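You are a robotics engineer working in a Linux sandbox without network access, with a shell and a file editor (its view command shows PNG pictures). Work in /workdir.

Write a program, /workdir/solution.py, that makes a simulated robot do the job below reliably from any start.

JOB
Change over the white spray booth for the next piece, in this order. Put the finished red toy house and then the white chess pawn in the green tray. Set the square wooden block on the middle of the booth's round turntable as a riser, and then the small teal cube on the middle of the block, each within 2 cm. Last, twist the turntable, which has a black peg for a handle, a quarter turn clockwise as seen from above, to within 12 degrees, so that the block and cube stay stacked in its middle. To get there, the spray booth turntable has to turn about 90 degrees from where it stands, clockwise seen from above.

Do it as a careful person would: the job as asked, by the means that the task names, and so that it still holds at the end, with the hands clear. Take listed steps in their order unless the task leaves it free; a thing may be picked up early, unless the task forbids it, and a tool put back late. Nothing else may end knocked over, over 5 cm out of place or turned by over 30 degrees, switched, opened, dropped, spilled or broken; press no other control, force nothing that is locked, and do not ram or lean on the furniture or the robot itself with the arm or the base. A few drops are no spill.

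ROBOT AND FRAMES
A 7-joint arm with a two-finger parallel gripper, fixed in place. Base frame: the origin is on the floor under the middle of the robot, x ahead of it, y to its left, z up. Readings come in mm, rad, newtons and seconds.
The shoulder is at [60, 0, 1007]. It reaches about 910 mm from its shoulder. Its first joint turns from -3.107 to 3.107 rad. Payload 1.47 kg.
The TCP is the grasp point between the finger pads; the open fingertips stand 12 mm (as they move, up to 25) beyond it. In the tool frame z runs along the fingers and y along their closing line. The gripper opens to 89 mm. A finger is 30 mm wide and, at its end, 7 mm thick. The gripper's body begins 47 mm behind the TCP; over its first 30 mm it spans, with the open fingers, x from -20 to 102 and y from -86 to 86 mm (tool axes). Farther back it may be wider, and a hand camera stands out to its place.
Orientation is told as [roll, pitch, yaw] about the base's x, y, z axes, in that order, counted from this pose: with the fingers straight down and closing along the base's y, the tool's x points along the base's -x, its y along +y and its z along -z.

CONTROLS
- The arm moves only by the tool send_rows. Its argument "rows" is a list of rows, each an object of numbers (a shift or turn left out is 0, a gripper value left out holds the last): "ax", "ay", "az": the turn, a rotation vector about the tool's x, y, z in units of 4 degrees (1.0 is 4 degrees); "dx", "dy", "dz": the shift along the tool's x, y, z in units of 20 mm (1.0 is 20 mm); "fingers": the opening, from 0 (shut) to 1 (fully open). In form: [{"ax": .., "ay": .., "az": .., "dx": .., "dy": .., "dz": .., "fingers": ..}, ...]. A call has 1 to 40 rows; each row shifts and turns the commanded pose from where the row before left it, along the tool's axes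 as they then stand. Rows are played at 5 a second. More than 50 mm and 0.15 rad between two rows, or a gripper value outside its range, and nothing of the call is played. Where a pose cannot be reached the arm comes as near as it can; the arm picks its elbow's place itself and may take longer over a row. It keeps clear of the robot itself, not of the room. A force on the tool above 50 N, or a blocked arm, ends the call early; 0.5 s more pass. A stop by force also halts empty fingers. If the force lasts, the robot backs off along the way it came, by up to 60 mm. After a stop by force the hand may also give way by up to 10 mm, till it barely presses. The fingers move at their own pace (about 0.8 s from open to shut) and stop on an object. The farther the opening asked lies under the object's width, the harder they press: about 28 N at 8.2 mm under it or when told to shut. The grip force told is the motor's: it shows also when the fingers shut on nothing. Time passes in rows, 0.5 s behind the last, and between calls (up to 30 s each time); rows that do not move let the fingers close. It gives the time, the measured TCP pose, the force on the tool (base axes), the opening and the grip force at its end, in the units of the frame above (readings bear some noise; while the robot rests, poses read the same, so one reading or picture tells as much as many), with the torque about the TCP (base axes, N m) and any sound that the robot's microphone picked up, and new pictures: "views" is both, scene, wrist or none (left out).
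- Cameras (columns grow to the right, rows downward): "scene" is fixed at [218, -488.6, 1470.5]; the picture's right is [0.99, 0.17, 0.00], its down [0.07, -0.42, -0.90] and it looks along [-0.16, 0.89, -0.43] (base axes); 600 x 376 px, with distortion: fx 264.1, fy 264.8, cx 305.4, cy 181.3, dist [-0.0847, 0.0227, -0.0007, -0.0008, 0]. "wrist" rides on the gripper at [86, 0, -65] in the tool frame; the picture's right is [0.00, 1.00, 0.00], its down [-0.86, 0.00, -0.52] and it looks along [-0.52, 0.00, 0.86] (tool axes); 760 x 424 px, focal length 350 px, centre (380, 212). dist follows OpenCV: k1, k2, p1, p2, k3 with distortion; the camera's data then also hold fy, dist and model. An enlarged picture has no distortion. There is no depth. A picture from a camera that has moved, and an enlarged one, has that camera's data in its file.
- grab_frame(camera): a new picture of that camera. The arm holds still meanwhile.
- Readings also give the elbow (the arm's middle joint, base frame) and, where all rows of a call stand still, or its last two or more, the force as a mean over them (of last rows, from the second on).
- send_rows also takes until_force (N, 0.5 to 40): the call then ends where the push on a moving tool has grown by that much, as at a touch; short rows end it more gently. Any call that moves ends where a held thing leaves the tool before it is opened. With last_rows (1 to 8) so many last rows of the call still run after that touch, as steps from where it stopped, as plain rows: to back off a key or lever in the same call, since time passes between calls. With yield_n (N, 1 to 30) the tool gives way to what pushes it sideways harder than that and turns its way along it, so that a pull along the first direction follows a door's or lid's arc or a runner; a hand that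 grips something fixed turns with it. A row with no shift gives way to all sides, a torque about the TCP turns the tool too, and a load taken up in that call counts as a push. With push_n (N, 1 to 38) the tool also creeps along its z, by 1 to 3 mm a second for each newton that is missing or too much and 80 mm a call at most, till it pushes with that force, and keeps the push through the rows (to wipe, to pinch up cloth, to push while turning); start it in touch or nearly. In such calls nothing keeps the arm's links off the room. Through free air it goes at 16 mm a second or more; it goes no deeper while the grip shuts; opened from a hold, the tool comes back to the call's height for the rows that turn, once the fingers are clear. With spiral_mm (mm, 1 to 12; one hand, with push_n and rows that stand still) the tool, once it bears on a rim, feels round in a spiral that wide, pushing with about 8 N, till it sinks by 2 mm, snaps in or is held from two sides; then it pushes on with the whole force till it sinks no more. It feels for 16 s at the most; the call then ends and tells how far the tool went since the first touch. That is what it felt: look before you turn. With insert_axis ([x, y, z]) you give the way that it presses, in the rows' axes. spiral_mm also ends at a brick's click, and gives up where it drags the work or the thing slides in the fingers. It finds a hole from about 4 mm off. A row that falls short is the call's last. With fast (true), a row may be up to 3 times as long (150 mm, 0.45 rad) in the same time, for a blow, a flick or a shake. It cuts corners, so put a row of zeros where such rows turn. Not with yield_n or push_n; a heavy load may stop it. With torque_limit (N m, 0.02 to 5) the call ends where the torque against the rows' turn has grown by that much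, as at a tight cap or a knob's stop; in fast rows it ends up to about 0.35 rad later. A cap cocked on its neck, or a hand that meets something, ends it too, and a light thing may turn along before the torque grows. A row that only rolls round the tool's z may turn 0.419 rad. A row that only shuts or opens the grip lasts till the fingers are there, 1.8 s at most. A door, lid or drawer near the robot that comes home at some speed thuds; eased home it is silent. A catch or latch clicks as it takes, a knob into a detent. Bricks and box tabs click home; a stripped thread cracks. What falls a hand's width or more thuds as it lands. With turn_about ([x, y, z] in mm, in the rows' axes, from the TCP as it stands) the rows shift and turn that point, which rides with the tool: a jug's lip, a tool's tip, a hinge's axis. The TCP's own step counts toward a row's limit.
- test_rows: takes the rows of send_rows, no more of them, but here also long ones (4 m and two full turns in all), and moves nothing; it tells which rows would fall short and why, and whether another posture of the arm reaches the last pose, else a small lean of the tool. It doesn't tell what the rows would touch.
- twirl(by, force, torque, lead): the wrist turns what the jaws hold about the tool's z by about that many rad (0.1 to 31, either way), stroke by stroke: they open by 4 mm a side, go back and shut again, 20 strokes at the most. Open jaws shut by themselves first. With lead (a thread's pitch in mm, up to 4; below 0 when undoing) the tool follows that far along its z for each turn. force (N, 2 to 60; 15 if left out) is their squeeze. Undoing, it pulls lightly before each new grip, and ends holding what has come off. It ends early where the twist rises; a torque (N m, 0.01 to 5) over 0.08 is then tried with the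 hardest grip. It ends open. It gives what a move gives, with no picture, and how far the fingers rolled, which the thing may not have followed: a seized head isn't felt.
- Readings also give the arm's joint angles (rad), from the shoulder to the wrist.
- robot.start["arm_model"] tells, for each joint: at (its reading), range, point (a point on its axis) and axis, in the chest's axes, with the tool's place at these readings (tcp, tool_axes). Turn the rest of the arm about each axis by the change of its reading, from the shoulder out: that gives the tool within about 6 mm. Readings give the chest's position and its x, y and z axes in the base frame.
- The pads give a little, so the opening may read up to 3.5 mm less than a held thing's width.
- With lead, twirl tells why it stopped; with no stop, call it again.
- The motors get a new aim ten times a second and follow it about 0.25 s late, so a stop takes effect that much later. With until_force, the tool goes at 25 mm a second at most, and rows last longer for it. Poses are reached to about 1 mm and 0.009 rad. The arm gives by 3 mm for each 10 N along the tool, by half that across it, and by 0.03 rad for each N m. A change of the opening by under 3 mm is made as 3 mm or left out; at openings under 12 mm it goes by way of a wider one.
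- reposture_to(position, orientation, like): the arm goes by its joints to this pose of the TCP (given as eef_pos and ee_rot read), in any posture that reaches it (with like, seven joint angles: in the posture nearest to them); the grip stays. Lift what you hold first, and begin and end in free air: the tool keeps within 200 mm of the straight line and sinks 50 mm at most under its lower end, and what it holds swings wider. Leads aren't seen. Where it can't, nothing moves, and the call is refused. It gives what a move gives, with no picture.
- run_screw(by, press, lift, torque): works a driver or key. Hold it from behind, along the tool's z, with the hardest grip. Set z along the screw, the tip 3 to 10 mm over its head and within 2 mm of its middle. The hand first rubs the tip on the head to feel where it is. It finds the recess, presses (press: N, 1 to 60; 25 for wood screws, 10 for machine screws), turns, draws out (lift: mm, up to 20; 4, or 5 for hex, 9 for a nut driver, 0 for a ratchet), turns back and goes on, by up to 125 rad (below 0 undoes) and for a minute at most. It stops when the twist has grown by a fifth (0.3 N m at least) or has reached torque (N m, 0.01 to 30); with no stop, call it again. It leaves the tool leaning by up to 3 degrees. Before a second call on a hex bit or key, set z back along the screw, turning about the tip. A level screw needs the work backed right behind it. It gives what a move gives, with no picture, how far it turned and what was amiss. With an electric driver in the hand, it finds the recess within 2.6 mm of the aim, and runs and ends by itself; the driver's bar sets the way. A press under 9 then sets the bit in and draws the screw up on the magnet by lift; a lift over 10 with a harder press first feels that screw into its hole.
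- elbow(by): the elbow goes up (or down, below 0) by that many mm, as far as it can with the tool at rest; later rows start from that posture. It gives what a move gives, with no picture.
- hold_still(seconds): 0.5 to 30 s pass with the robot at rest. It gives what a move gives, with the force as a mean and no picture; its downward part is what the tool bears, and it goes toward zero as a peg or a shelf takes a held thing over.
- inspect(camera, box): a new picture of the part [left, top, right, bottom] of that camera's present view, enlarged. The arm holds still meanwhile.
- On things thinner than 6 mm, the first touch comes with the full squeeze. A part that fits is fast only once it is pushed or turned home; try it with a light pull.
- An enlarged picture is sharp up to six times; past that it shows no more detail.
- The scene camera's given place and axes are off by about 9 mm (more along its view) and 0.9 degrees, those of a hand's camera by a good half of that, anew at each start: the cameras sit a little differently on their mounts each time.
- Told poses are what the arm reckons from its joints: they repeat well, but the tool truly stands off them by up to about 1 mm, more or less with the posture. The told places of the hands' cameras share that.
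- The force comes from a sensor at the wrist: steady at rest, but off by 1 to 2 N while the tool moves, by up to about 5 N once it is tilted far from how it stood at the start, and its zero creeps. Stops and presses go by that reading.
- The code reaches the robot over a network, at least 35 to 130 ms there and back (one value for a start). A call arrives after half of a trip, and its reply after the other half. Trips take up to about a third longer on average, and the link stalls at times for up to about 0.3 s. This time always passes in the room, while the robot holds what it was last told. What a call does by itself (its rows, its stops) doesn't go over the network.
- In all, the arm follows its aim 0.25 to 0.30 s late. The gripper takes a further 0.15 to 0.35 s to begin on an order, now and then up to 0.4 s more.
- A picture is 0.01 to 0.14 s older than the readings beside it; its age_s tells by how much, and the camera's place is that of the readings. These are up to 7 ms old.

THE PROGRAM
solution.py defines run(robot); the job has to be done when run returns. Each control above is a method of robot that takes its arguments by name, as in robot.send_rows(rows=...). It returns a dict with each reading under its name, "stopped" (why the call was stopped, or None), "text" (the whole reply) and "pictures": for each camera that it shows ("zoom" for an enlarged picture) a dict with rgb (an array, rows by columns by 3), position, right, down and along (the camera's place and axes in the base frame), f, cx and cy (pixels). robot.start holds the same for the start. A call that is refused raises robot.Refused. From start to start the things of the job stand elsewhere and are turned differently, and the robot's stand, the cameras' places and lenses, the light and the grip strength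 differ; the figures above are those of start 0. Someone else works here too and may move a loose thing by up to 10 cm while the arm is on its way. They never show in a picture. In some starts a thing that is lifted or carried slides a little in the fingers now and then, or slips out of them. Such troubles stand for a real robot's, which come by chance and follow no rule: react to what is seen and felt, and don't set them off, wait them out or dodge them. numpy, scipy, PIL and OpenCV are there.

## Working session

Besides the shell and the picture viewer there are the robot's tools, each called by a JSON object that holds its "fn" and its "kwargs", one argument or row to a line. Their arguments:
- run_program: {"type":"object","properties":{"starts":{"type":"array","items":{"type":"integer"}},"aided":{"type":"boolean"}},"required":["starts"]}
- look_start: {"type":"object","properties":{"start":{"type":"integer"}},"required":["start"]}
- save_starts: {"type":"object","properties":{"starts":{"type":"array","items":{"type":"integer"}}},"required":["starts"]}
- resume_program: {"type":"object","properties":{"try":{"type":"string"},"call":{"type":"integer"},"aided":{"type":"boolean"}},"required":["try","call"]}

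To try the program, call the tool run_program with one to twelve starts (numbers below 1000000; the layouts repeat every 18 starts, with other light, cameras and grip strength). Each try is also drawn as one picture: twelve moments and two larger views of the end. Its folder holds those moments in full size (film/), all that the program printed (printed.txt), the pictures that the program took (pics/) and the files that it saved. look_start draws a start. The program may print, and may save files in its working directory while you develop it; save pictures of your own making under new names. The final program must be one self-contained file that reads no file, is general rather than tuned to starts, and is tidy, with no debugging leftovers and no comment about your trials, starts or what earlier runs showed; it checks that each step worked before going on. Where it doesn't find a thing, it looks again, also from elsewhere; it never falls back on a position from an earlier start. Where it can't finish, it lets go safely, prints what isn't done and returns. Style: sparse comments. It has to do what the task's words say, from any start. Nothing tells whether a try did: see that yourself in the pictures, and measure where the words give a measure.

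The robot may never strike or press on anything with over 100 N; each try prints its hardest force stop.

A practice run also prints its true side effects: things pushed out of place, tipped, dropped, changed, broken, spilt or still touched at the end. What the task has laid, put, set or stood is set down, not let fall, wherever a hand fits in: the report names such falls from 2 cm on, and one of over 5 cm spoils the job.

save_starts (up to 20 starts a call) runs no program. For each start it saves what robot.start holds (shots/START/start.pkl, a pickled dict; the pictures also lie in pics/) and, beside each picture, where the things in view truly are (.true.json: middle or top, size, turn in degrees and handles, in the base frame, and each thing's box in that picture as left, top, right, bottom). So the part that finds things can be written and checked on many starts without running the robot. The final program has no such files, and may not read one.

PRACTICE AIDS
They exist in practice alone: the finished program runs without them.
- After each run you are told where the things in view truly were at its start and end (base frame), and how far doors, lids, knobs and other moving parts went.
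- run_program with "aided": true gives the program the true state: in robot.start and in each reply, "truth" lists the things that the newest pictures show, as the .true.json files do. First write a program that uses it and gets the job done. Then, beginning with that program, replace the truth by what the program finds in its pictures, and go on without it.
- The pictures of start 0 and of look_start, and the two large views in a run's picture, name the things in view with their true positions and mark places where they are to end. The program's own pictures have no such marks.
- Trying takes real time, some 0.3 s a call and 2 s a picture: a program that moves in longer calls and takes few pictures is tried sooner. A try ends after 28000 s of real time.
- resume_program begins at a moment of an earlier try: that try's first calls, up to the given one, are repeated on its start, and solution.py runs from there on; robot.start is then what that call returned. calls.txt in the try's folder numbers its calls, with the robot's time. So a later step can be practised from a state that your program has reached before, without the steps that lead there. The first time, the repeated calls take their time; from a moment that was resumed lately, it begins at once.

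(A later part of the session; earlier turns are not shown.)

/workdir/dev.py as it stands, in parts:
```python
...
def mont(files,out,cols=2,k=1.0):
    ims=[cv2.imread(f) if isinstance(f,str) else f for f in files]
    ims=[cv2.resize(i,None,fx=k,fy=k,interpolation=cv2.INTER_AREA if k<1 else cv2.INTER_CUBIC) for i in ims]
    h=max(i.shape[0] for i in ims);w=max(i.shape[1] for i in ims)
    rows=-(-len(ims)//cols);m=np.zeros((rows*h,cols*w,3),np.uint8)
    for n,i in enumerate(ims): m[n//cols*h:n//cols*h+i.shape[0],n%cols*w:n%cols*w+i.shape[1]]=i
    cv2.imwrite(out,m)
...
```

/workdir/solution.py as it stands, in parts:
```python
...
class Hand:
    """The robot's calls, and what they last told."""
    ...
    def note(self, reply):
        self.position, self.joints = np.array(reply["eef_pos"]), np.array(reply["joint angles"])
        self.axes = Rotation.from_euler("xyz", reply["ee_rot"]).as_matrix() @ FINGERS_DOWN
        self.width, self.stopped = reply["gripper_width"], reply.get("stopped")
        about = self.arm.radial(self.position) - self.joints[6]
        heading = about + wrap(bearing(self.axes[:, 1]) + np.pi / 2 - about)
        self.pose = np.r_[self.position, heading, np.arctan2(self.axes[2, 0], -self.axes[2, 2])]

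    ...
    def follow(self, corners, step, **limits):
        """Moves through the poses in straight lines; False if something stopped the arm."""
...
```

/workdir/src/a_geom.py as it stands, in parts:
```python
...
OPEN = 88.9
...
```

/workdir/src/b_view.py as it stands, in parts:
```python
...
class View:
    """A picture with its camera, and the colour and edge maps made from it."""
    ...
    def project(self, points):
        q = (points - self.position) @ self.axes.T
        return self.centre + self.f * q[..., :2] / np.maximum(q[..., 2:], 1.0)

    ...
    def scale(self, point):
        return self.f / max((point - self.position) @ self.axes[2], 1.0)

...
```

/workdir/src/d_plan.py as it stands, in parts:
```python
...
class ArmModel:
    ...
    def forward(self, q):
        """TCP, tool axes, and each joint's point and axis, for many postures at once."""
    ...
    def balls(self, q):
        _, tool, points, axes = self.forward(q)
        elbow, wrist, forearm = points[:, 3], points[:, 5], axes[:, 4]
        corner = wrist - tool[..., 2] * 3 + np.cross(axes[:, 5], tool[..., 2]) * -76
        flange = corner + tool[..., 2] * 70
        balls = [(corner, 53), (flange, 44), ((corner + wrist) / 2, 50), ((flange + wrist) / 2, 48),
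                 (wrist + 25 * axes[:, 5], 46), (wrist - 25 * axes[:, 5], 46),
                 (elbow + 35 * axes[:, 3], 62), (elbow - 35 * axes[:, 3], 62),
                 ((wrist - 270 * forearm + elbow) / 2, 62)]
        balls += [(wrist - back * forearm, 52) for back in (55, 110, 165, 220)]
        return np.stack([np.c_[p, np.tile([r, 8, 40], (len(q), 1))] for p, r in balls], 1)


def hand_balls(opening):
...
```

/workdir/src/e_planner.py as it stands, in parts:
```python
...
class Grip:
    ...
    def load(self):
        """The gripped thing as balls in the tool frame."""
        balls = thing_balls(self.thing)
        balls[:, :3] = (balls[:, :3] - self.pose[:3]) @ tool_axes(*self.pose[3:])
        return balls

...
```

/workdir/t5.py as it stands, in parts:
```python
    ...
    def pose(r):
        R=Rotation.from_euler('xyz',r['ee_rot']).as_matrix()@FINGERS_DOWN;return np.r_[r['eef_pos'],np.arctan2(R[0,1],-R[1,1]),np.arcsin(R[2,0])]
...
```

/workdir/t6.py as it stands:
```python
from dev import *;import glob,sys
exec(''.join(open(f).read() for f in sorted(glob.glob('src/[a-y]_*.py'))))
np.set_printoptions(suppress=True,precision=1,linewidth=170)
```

```bash
cd /workdir && cat > t7.py <<'EOF'
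exec(open('/workdir/t6.py').read())
o=[]
for s in map(int,sys.argv[1:]):
    d,T=load(s);A=ArmModel(d);P=d['pictures']['scene'];q=np.array([d['joint angles']])
    K=3;v=View(P);im=cv2.resize(np.clip(v.rgb,0,255).astype(np.uint8)[...,::-1],None,fx=K,fy=K,interpolation=cv2.INTER_CUBIC)
    B=A.balls(q)[0];t,R,Pt,ax=A.forward(q)
    hb=hand_balls(OPEN)[0];hb[:,:3]=hb[:,:3]@R[0].T+t[0]
    for b in np.vstack([B,hb]):
        c=(v.project(b[:3])+.5)*K;cv2.circle(im,np.int32(c),int(v.scale(b[:3])*b[3]*K),(0,0,255),1,cv2.LINE_AA)
    for k in (3,4,5):
        a,b=(v.project(np.array([Pt[0,k],Pt[0,k]+80*ax[0,k]]))+.5)*K;cv2.arrowedLine(im,np.int32(a),np.int32(b),(0,160,0),2)
    c=np.int32(v.project(B[10,:3])*K);x0=np.clip(c[0]-380,0,im.shape[1]-760);y0=np.clip(c[1]-200,0,im.shape[0]-560)
    o.append(im[y0:y0+560,x0:x0+760]);print(s,q.round(2))
mont(o,'a.png',2)
EOF
python3 t7.py 0 1 4 13
```

```text
0 [[-1.4 -0.8  0.7  1.9  0.5  1.9  2.4]]
1 [[-1.1 -0.3  0.   1.6  0.   1.8  2. ]]
4 [[ 1.1 -0.6 -0.3  1.8 -0.2  1.9 -2.4]]
13 [[ 0.8 -0.3 -0.   1.5 -0.   1.9 -2.4]]
```

View /workdir/a.png

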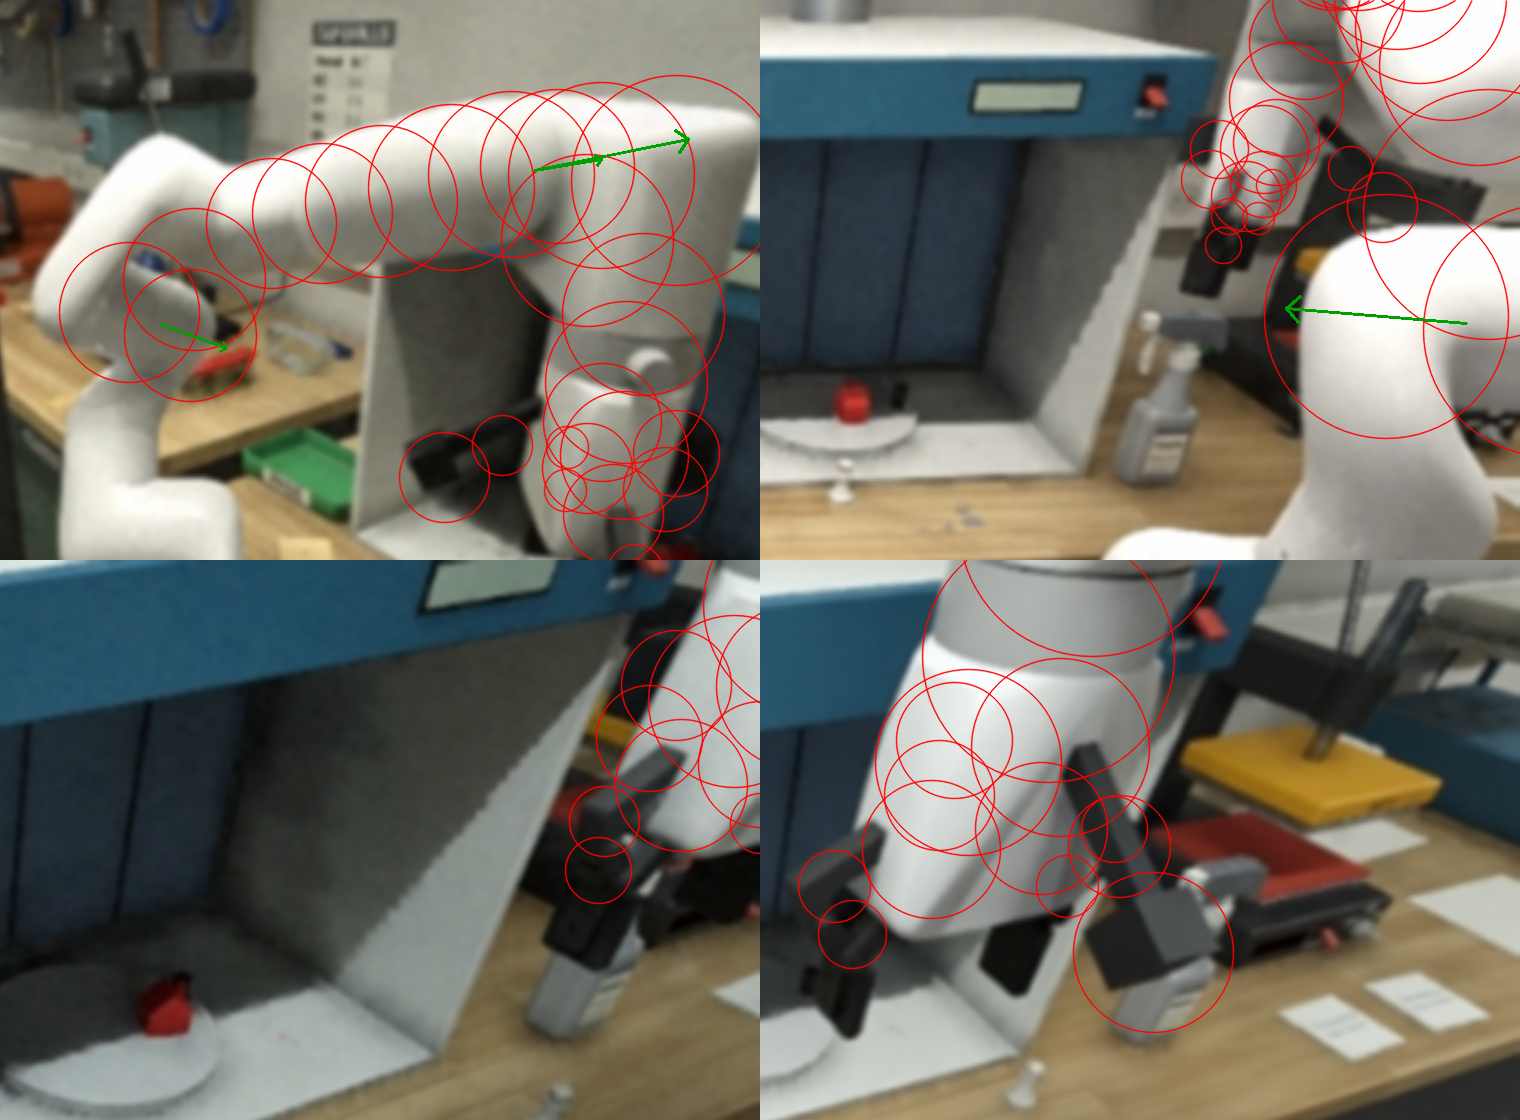

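```bash
cd /workdir && cat src/[a-y]_*.py > solution.py && cat >> solution.py <<'EOF'

def run(robot):
    import pickle
    h=Hand(robot);out=[]
    def snap(tag):
        print(tag,h.joints.round(2),h.pose.round(2),h.stopped)
        out.append((h.joints,robot.grab_frame(camera='scene')['pictures']['scene']))
    h.follow([[350,-120,1170,-np.pi,0],[380,-150,1170,-0.4,0.2]],28);snap('spun')
    r=robot.elbow(by=300);h.note(r);print(r['text'][:300],r['elbow']);snap('elbow up')
    h.follow([[400,-60,1280,1.2,1.3]],28);snap('left')
    h.follow([[380,-150,1170,-0.4,0.2],[330,-330,1280,-1.9,1.3]],28);snap('right')
    h.follow([[420,-150,1100,-0.4,0.7]],28);snap('mid')
    r=robot.elbow(by=-150);h.note(r);print(r['text'][:300],r['elbow']);snap('elbow down')
    r=robot.elbow(by=300);h.note(r);print(r['text'][:300],r['elbow']);snap('elbow up')
    pickle.dump(out,open('arm.pkl','wb'))
EOF
```

```text
(no output)
```

{"fn": "run_program", "kwargs": {
  "starts": [0],
  "aided": true
}}

```text
start 0: the program crashed; ended at 0 s after 0 calls; force stops 0; side effects: none; picture: runs/013_start0/film.png
truly, at the start (base frame, mm): toy house middle [619.0, 312.0, 952.0], turned -70.0 degrees; green tray middle [227.0, 513.0, 917.0], turned -42.0 degrees; chess pawn middle [396.0, 202.0, 925.0], turned 64.0 degrees; wooden block middle [218.0, 296.0, 915.0], turned -174.0 degrees; spray booth turntable top top [573.0, 290.0, 930.0], turned -45.0 degrees; test cube middle [276.0, 185.0, 912.0], turned 125.0 degrees; spray booth turntable middle [574.0, 289.0, 923.0], turned to -0.0 degrees (shut 0.0, open 360.0); spray booth fan switch middle [603.0, 9.0, 1327.0], turned to -0.0 degrees (shut 0.0, open 50.0); primer sprayer trigger middle [689.0, -53.0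, 1066.0], turned to -0.0 degrees (shut 0.0, open 20.0); primer sprayer middle [710.0, -74.0, 1006.0], turned -45.0 degrees
truly, at the end (base frame, mm): toy house middle [619.0, 312.0, 952.0], turned -70.0 degrees; green tray middle [227.0, 513.0, 917.0], turned -42.0 degrees; chess pawn middle [396.0, 202.0, 925.0], turned 64.0 degrees; wooden block middle [218.0, 296.0, 915.0], turned -174.0 degrees; spray booth turntable top top [573.0, 290.0, 930.0], turned -45.0 degrees; test cube middle [276.0, 185.0, 912.0], turned 125.0 degrees; spray booth turntable middle [574.0, 289.0, 923.0], turned to -0.0 degrees (shut 0.0, open 360.0); spray booth fan switch middle [603.0, 9.0, 1327.0], turned to -0.0 degrees (shut 0.0, open 50.0); primer sprayer trigger middle [689.0, -53.0, 1066.0], turned to -0.0 degrees (shut 0.0, open 20.0); primer sprayer middle [710.0, -74.0, 1006.0], turned -45.0 degrees
truly, parts that move: spray booth turntable turns from 0 (shut) to 360 (open) degrees: -0 at the start, -0 to -0 on the way, -0 at the end; spray booth fan switch turns from 0 (shut) to 50 (open) degrees: -0 at the start, -0 to -0 on the way, -0 at the end; primer sprayer trigger turns from 0 (shut) to 20 (open) degrees: -0 at the start, -0 to -0 on the way, -0 at the end
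Traceback (most recent call last):
  File "solution.py", line 1249, in run
    h.follow([[350,-120,1170,-np.pi,0],[380,-150,1170,-0.4,0.2]],28);snap('spun')
    ~~~~~~~~^^^^^^^^^^^^^^^^^^^^^^^^^^^^^^^^^^^^^^^^^^^^^^^^^^^^^^^^
  File "solution.py", line 905, in follow
    poses = between([self.pose, *corners], step)
  File "solution.py", line 648, in between
    return np.vstack([np.linspace(a, b, int(span(a, b) // step) + 2)[1:]
                                            ~~~~^^^^^^
  File "solution.py", line 622, in span
    return np.linalg.norm((b - a) * [1, 1, 1, 220, 220], axis=-1)
                           ~~^~~
TypeError: unsupported operand type(s) for -: 'list' and 'list'
```

```bash
cd /workdir && sed -i 's/poses = between(\[self.pose, \*corners\], step)/poses = between(np.vstack([self.pose, corners]), step)/' solution.py src/f_job.py
```

```text
(no output)
```

{"fn": "run_program", "kwargs": {
  "starts": [0],
  "aided": true
}}

```text
start 0: the program ran to its end; ended at 28 s after 14 calls; force stops 0; side effects: none; picture: runs/014_start0/film.png
truly, at the start (base frame, mm): toy house middle [619.0, 312.0, 952.0], turned -70.0 degrees; green tray middle [227.0, 513.0, 917.0], turned -42.0 degrees; chess pawn middle [396.0, 202.0, 925.0], turned 64.0 degrees; wooden block middle [218.0, 296.0, 915.0], turned -174.0 degrees; spray booth turntable top top [573.0, 290.0, 930.0], turned -45.0 degrees; test cube middle [276.0, 185.0, 912.0], turned 125.0 degrees; spray booth turntable middle [574.0, 289.0, 923.0], turned to -0.0 degrees (shut 0.0, open 360.0); spray booth fan switch middle [603.0, 9.0, 1327.0], turned to -0.0 degrees (shut 0.0, open 50.0); primer sprayer trigger middle [689.0, -53.0, 1066.0], turned to -0.0 degrees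 (shut 0.0, open 20.0); primer sprayer middle [710.0, -74.0, 1006.0], turned -45.0 degrees
truly, at the end (base frame, mm): toy house middle [619.0, 312.0, 952.0], turned -70.0 degrees; spray booth turntable top top [573.0, 290.0, 930.0], turned -45.0 degrees; test cube middle [276.0, 185.0, 912.0], turned 125.0 degrees; spray booth turntable middle [574.0, 289.0, 923.0], turned to -0.0 degrees (shut 0.0, open 360.0); primer sprayer trigger middle [689.0, -53.0, 1066.0], turned to -0.0 degrees (shut 0.0, open 20.0); primer sprayer middle [710.0, -74.0, 1006.0], turned -45.0 degrees; spray booth fan switch middle [603.0, 9.0, 1327.0], turned to -0.0 degrees (shut 0.0, open 50.0)
truly, parts that move: spray booth turntable turns from 0 (shut) to 360 (open) degrees: -0 at the start, -0 to -0 on the way, -0 at the end; spray booth fan switch turns from 0 (shut) to 50 (open) degrees: -0 at the start, -0 to -0 on the way, -0 at the end; primer sprayer trigger turns from 0 (shut) to 20 (open) degrees: -0 at the start, -0 to -0 on the way, -0 at the end
spun [-0.74 -0.55  0.19  2.    0.13  1.48 -0.17] [ 3.8000e+02 -1.5040e+02  1.1694e+03 -4.0000e-01  2.0000e-01] None
t: 7.0
eef_pos: [379.9, -150.3, 1169.6]
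ee_rot: [0.0, 0.199, 2.742]
wrist_force: [0.2, 0.2, -0.1]
wrist_torque: [-0.01, 0.03, -0.01]
gripper_width: 88.7
gripper_force: 0.1
joint angles: [-0.745, -0.546, 0.195, 2.004, 0.134, 1.478, -0.166]
elbow: [-12.9, 81.2, 1284.1]
out of reach, approached as far  [-12.9, 81.2, 1284.1]
elbow up [-0.74 -0.55  0.2   2.    0.13  1.48 -0.17] [ 3.7990e+02 -1.5030e+02  1.1696e+03 -4.0000e-01  2.0000e-01] None
left [ 0.38 -0.61 -0.87  1.97  0.85  1.61 -1.56] [ 4.0010e+02 -5.9700e+01  1.2807e+03  1.2000e+00  1.3000e+00] None
right [-0.9  -0.44  0.43  2.04 -1.13  1.38  1.59] [ 329.5  -329.5  1279.7    -1.91    1.3 ] None
mid [ 0.13 -0.9  -0.41  2.6  -0.61  0.76  0.46] [ 4.1870e+02 -1.4950e+02  1.0993e+03 -4.0000e-01  7.0000e-01] None
t: 25.6
eef_pos: [419.3, -150.0, 1099.2]
ee_rot: [-0.004, 0.698, 2.742]
wrist_force: [0.3, 0.1, 0.7]
wrist_torque: [0.05, 0.11, -0.02]
gripper_width: 88.7
gripper_force: 0.0
joint angles: [1.087, -1.489, -0.681, 2.503, -1.347, 1.587, 0.934]
elbow: [-45.3, -271.0, 1072.1]
chest position: [-0.0, 0.0,  [-45.3, -271.0, 1072.1]
elbow down [ 1.09 -1.49 -0.68  2.5  -1.35  1.59  0.93] [ 4.1930e+02 -1.5000e+02  1.0992e+03 -4.0000e-01  7.0000e-01] None
t: 27.6
eef_pos: [418.9, -149.3, 1099.2]
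ee_rot: [-0.002, 0.697, 2.742]
wrist_force: [0.6, 0.1, 0.5]
wrist_torque: [0.04, 0.12, -0.02]
gripper_width: 88.7
gripper_force: 0.2
joint angles: [-0.052, -0.853, -0.279, 2.615, -0.417, 0.691, 0.318]
elbow: [-128.0, -4.9, 1238.1]
out of reach, approached as  [-128.0, -4.9, 1238.1]
elbow up [-0.05 -0.85 -0.28  2.62 -0.42  0.69  0.32] [ 4.1890e+02 -1.4930e+02  1.0992e+03 -4.0000e-01  7.0000e-01] None
```

```bash
cd /workdir && cat > t7.py <<'EOF'
exec(open('/workdir/t6.py').read())
o=[];d,T=load(0);A=ArmModel(d);D=pickle.load(open('runs/014_start0/arm.pkl','rb'))
for s in map(int,sys.argv[1:]):
    q,P=D[s];q=q[None]
    K=2;v=View(P);im=cv2.resize(np.clip(v.rgb,0,255).astype(np.uint8)[...,::-1],None,fx=K,fy=K,interpolation=cv2.INTER_CUBIC)
    B=A.balls(q)[0];t,R,Pt,ax=A.forward(q)
    for b in B:
        c=(v.project(b[:3])+.5)*K;cv2.circle(im,np.int32(c),int(v.scale(b[:3])*b[3]*K),(0,0,255),1,cv2.LINE_AA)
    for k in (3,4,5):
        a,b=(v.project(np.array([Pt[0,k],Pt[0,k]+80*ax[0,k]]))+.5)*K;cv2.arrowedLine(im,np.int32(a),np.int32(b),(0,160,0),2)
    c=np.int32(v.project(B[10,:3])*K);x0=np.clip(c[0]-380,0,im.shape[1]-760);y0=np.clip(c[1]-250,0,im.shape[0]-560)
    o.append(im[y0:y0+560,x0:x0+760]);print(s,q.round(2))
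mont(o,'a.png',2)
EOF
python3 t7.py 2 3 4 5
```

```text
2 [[ 0.4 -0.6 -0.9  2.   0.8  1.6 -1.6]]
3 [[-0.9 -0.4  0.4  2.  -1.1  1.4  1.6]]
4 [[ 0.1 -0.9 -0.4  2.6 -0.6  0.8  0.5]]
5 [[ 1.1 -1.5 -0.7  2.5 -1.4  1.6  0.9]]
```

View /workdir/a.png

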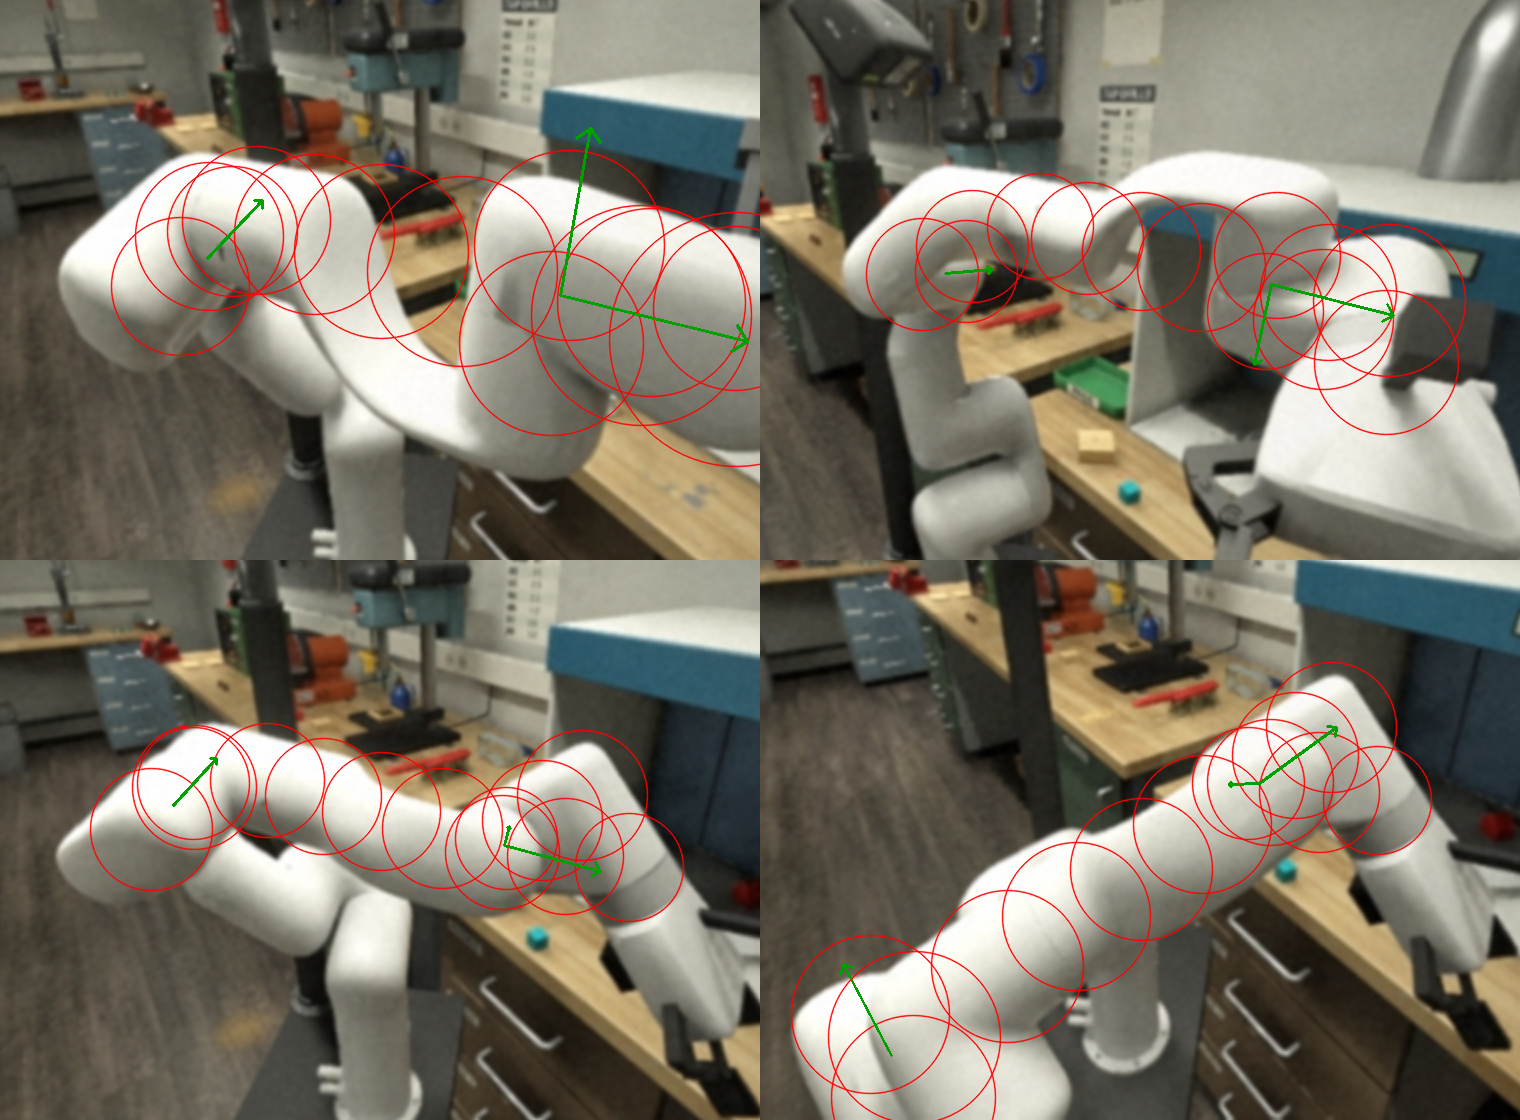

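```bash
cd /workdir && python3 - <<'EOF'
p='src/d_plan.py'; s=open(p).read()
a=s.index("        balls = [(corner, 53)"); b=s.index("        return np.stack([np.c_[p")
s=s[:a]+'''        balls = [(corner, 53), (flange, 44), ((corner + wrist) / 2, 50), ((flange + wrist) / 2, 48),
                 (elbow, 66), (elbow - 80 * axes[:, 3], 66)]
        # The forearm bends aside to hold the wrist from one end of its axis.
        for back, aside, radius in ((0, -22, 48), (0, 25, 48), (0, 66, 50), (55, 66, 48), (70, 10, 50),
                                    (110, 58, 48), (160, 28, 52), (215, 0, 50), (270, 0, 52), (330, 0, 60)):
            balls.append((wrist - back * forearm - aside * axes[:, 5], radius))
'''+s[b:]
open(p,'w').write(s)
EOF
python3 t7.py 2 3 4 1
```

```text
2 [[ 0.4 -0.6 -0.9  2.   0.8  1.6 -1.6]]
3 [[-0.9 -0.4  0.4  2.  -1.1  1.4  1.6]]
4 [[ 0.1 -0.9 -0.4  2.6 -0.6  0.8  0.5]]
1 [[-0.7 -0.6  0.2  2.   0.1  1.5 -0.2]]
```

View /workdir/a.png

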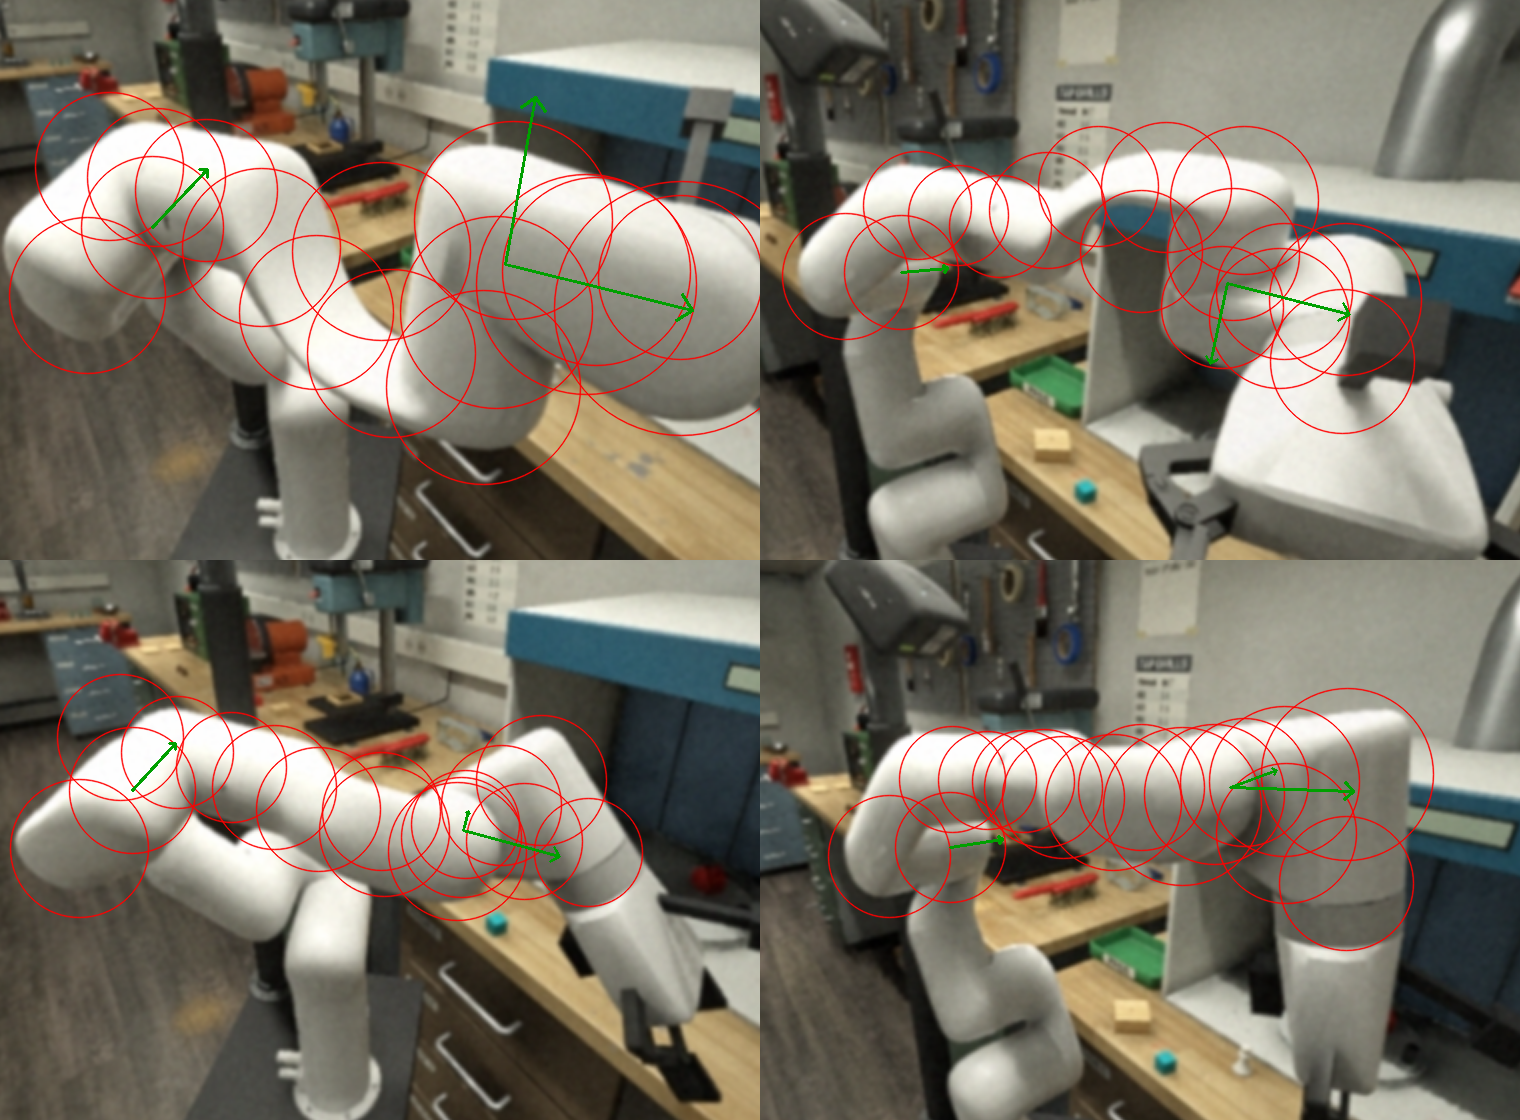

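```bash
cd /workdir && python3 - <<'EOF'
exec(open('/workdir/t6.py').read())
D=pickle.load(open('runs/012_start13/data.pkl','rb'));fs=sorted(glob.glob('runs/012_start13/pics/*wrist.png'))[1:]
print(len(D),len(fs))
for k in (5,6,7,9,27): print(D[k]['truth']['chess pawn'])
mont([fs[k] for k in (6,7,9,27,28,3)],'a.png',2)
EOF
```

```text
30 30
{'name': 'chess pawn', 'centre': [460.0, -81.0, 925.0], 'size': [30.0, 30.0, 51.0], 'yaw': 63.0, 'tilt': 0, 'foot_top_z': [900.0, 951.0]}
{'name': 'chess pawn', 'centre': [376.0, 167.0, 911.0], 'size': [30.0, 30.0, 51.0], 'yaw': 1.0, 'tilt': 99, 'foot_top_z': [887.0, 936.0]}
{'name': 'chess pawn', 'centre': [376.0, 167.0, 911.0], 'size': [30.0, 30.0, 51.0], 'yaw': 1.0, 'tilt': 99, 'foot_top_z': [887.0, 936.0]}
{'name': 'chess pawn', 'centre': [376.0, 167.0, 911.0], 'size': [30.0, 30.0, 51.0], 'yaw': 1.0, 'tilt': 99, 'foot_top_z': [887.0, 935.0]}
{'name': 'chess pawn', 'centre': [474.0, 495.0, 989.0], 'size': [30.0, 30.0, 51.0], 'yaw': -48.0, 'tilt': 99, 'foot_top_z': [964.0, 1013.0]}
```

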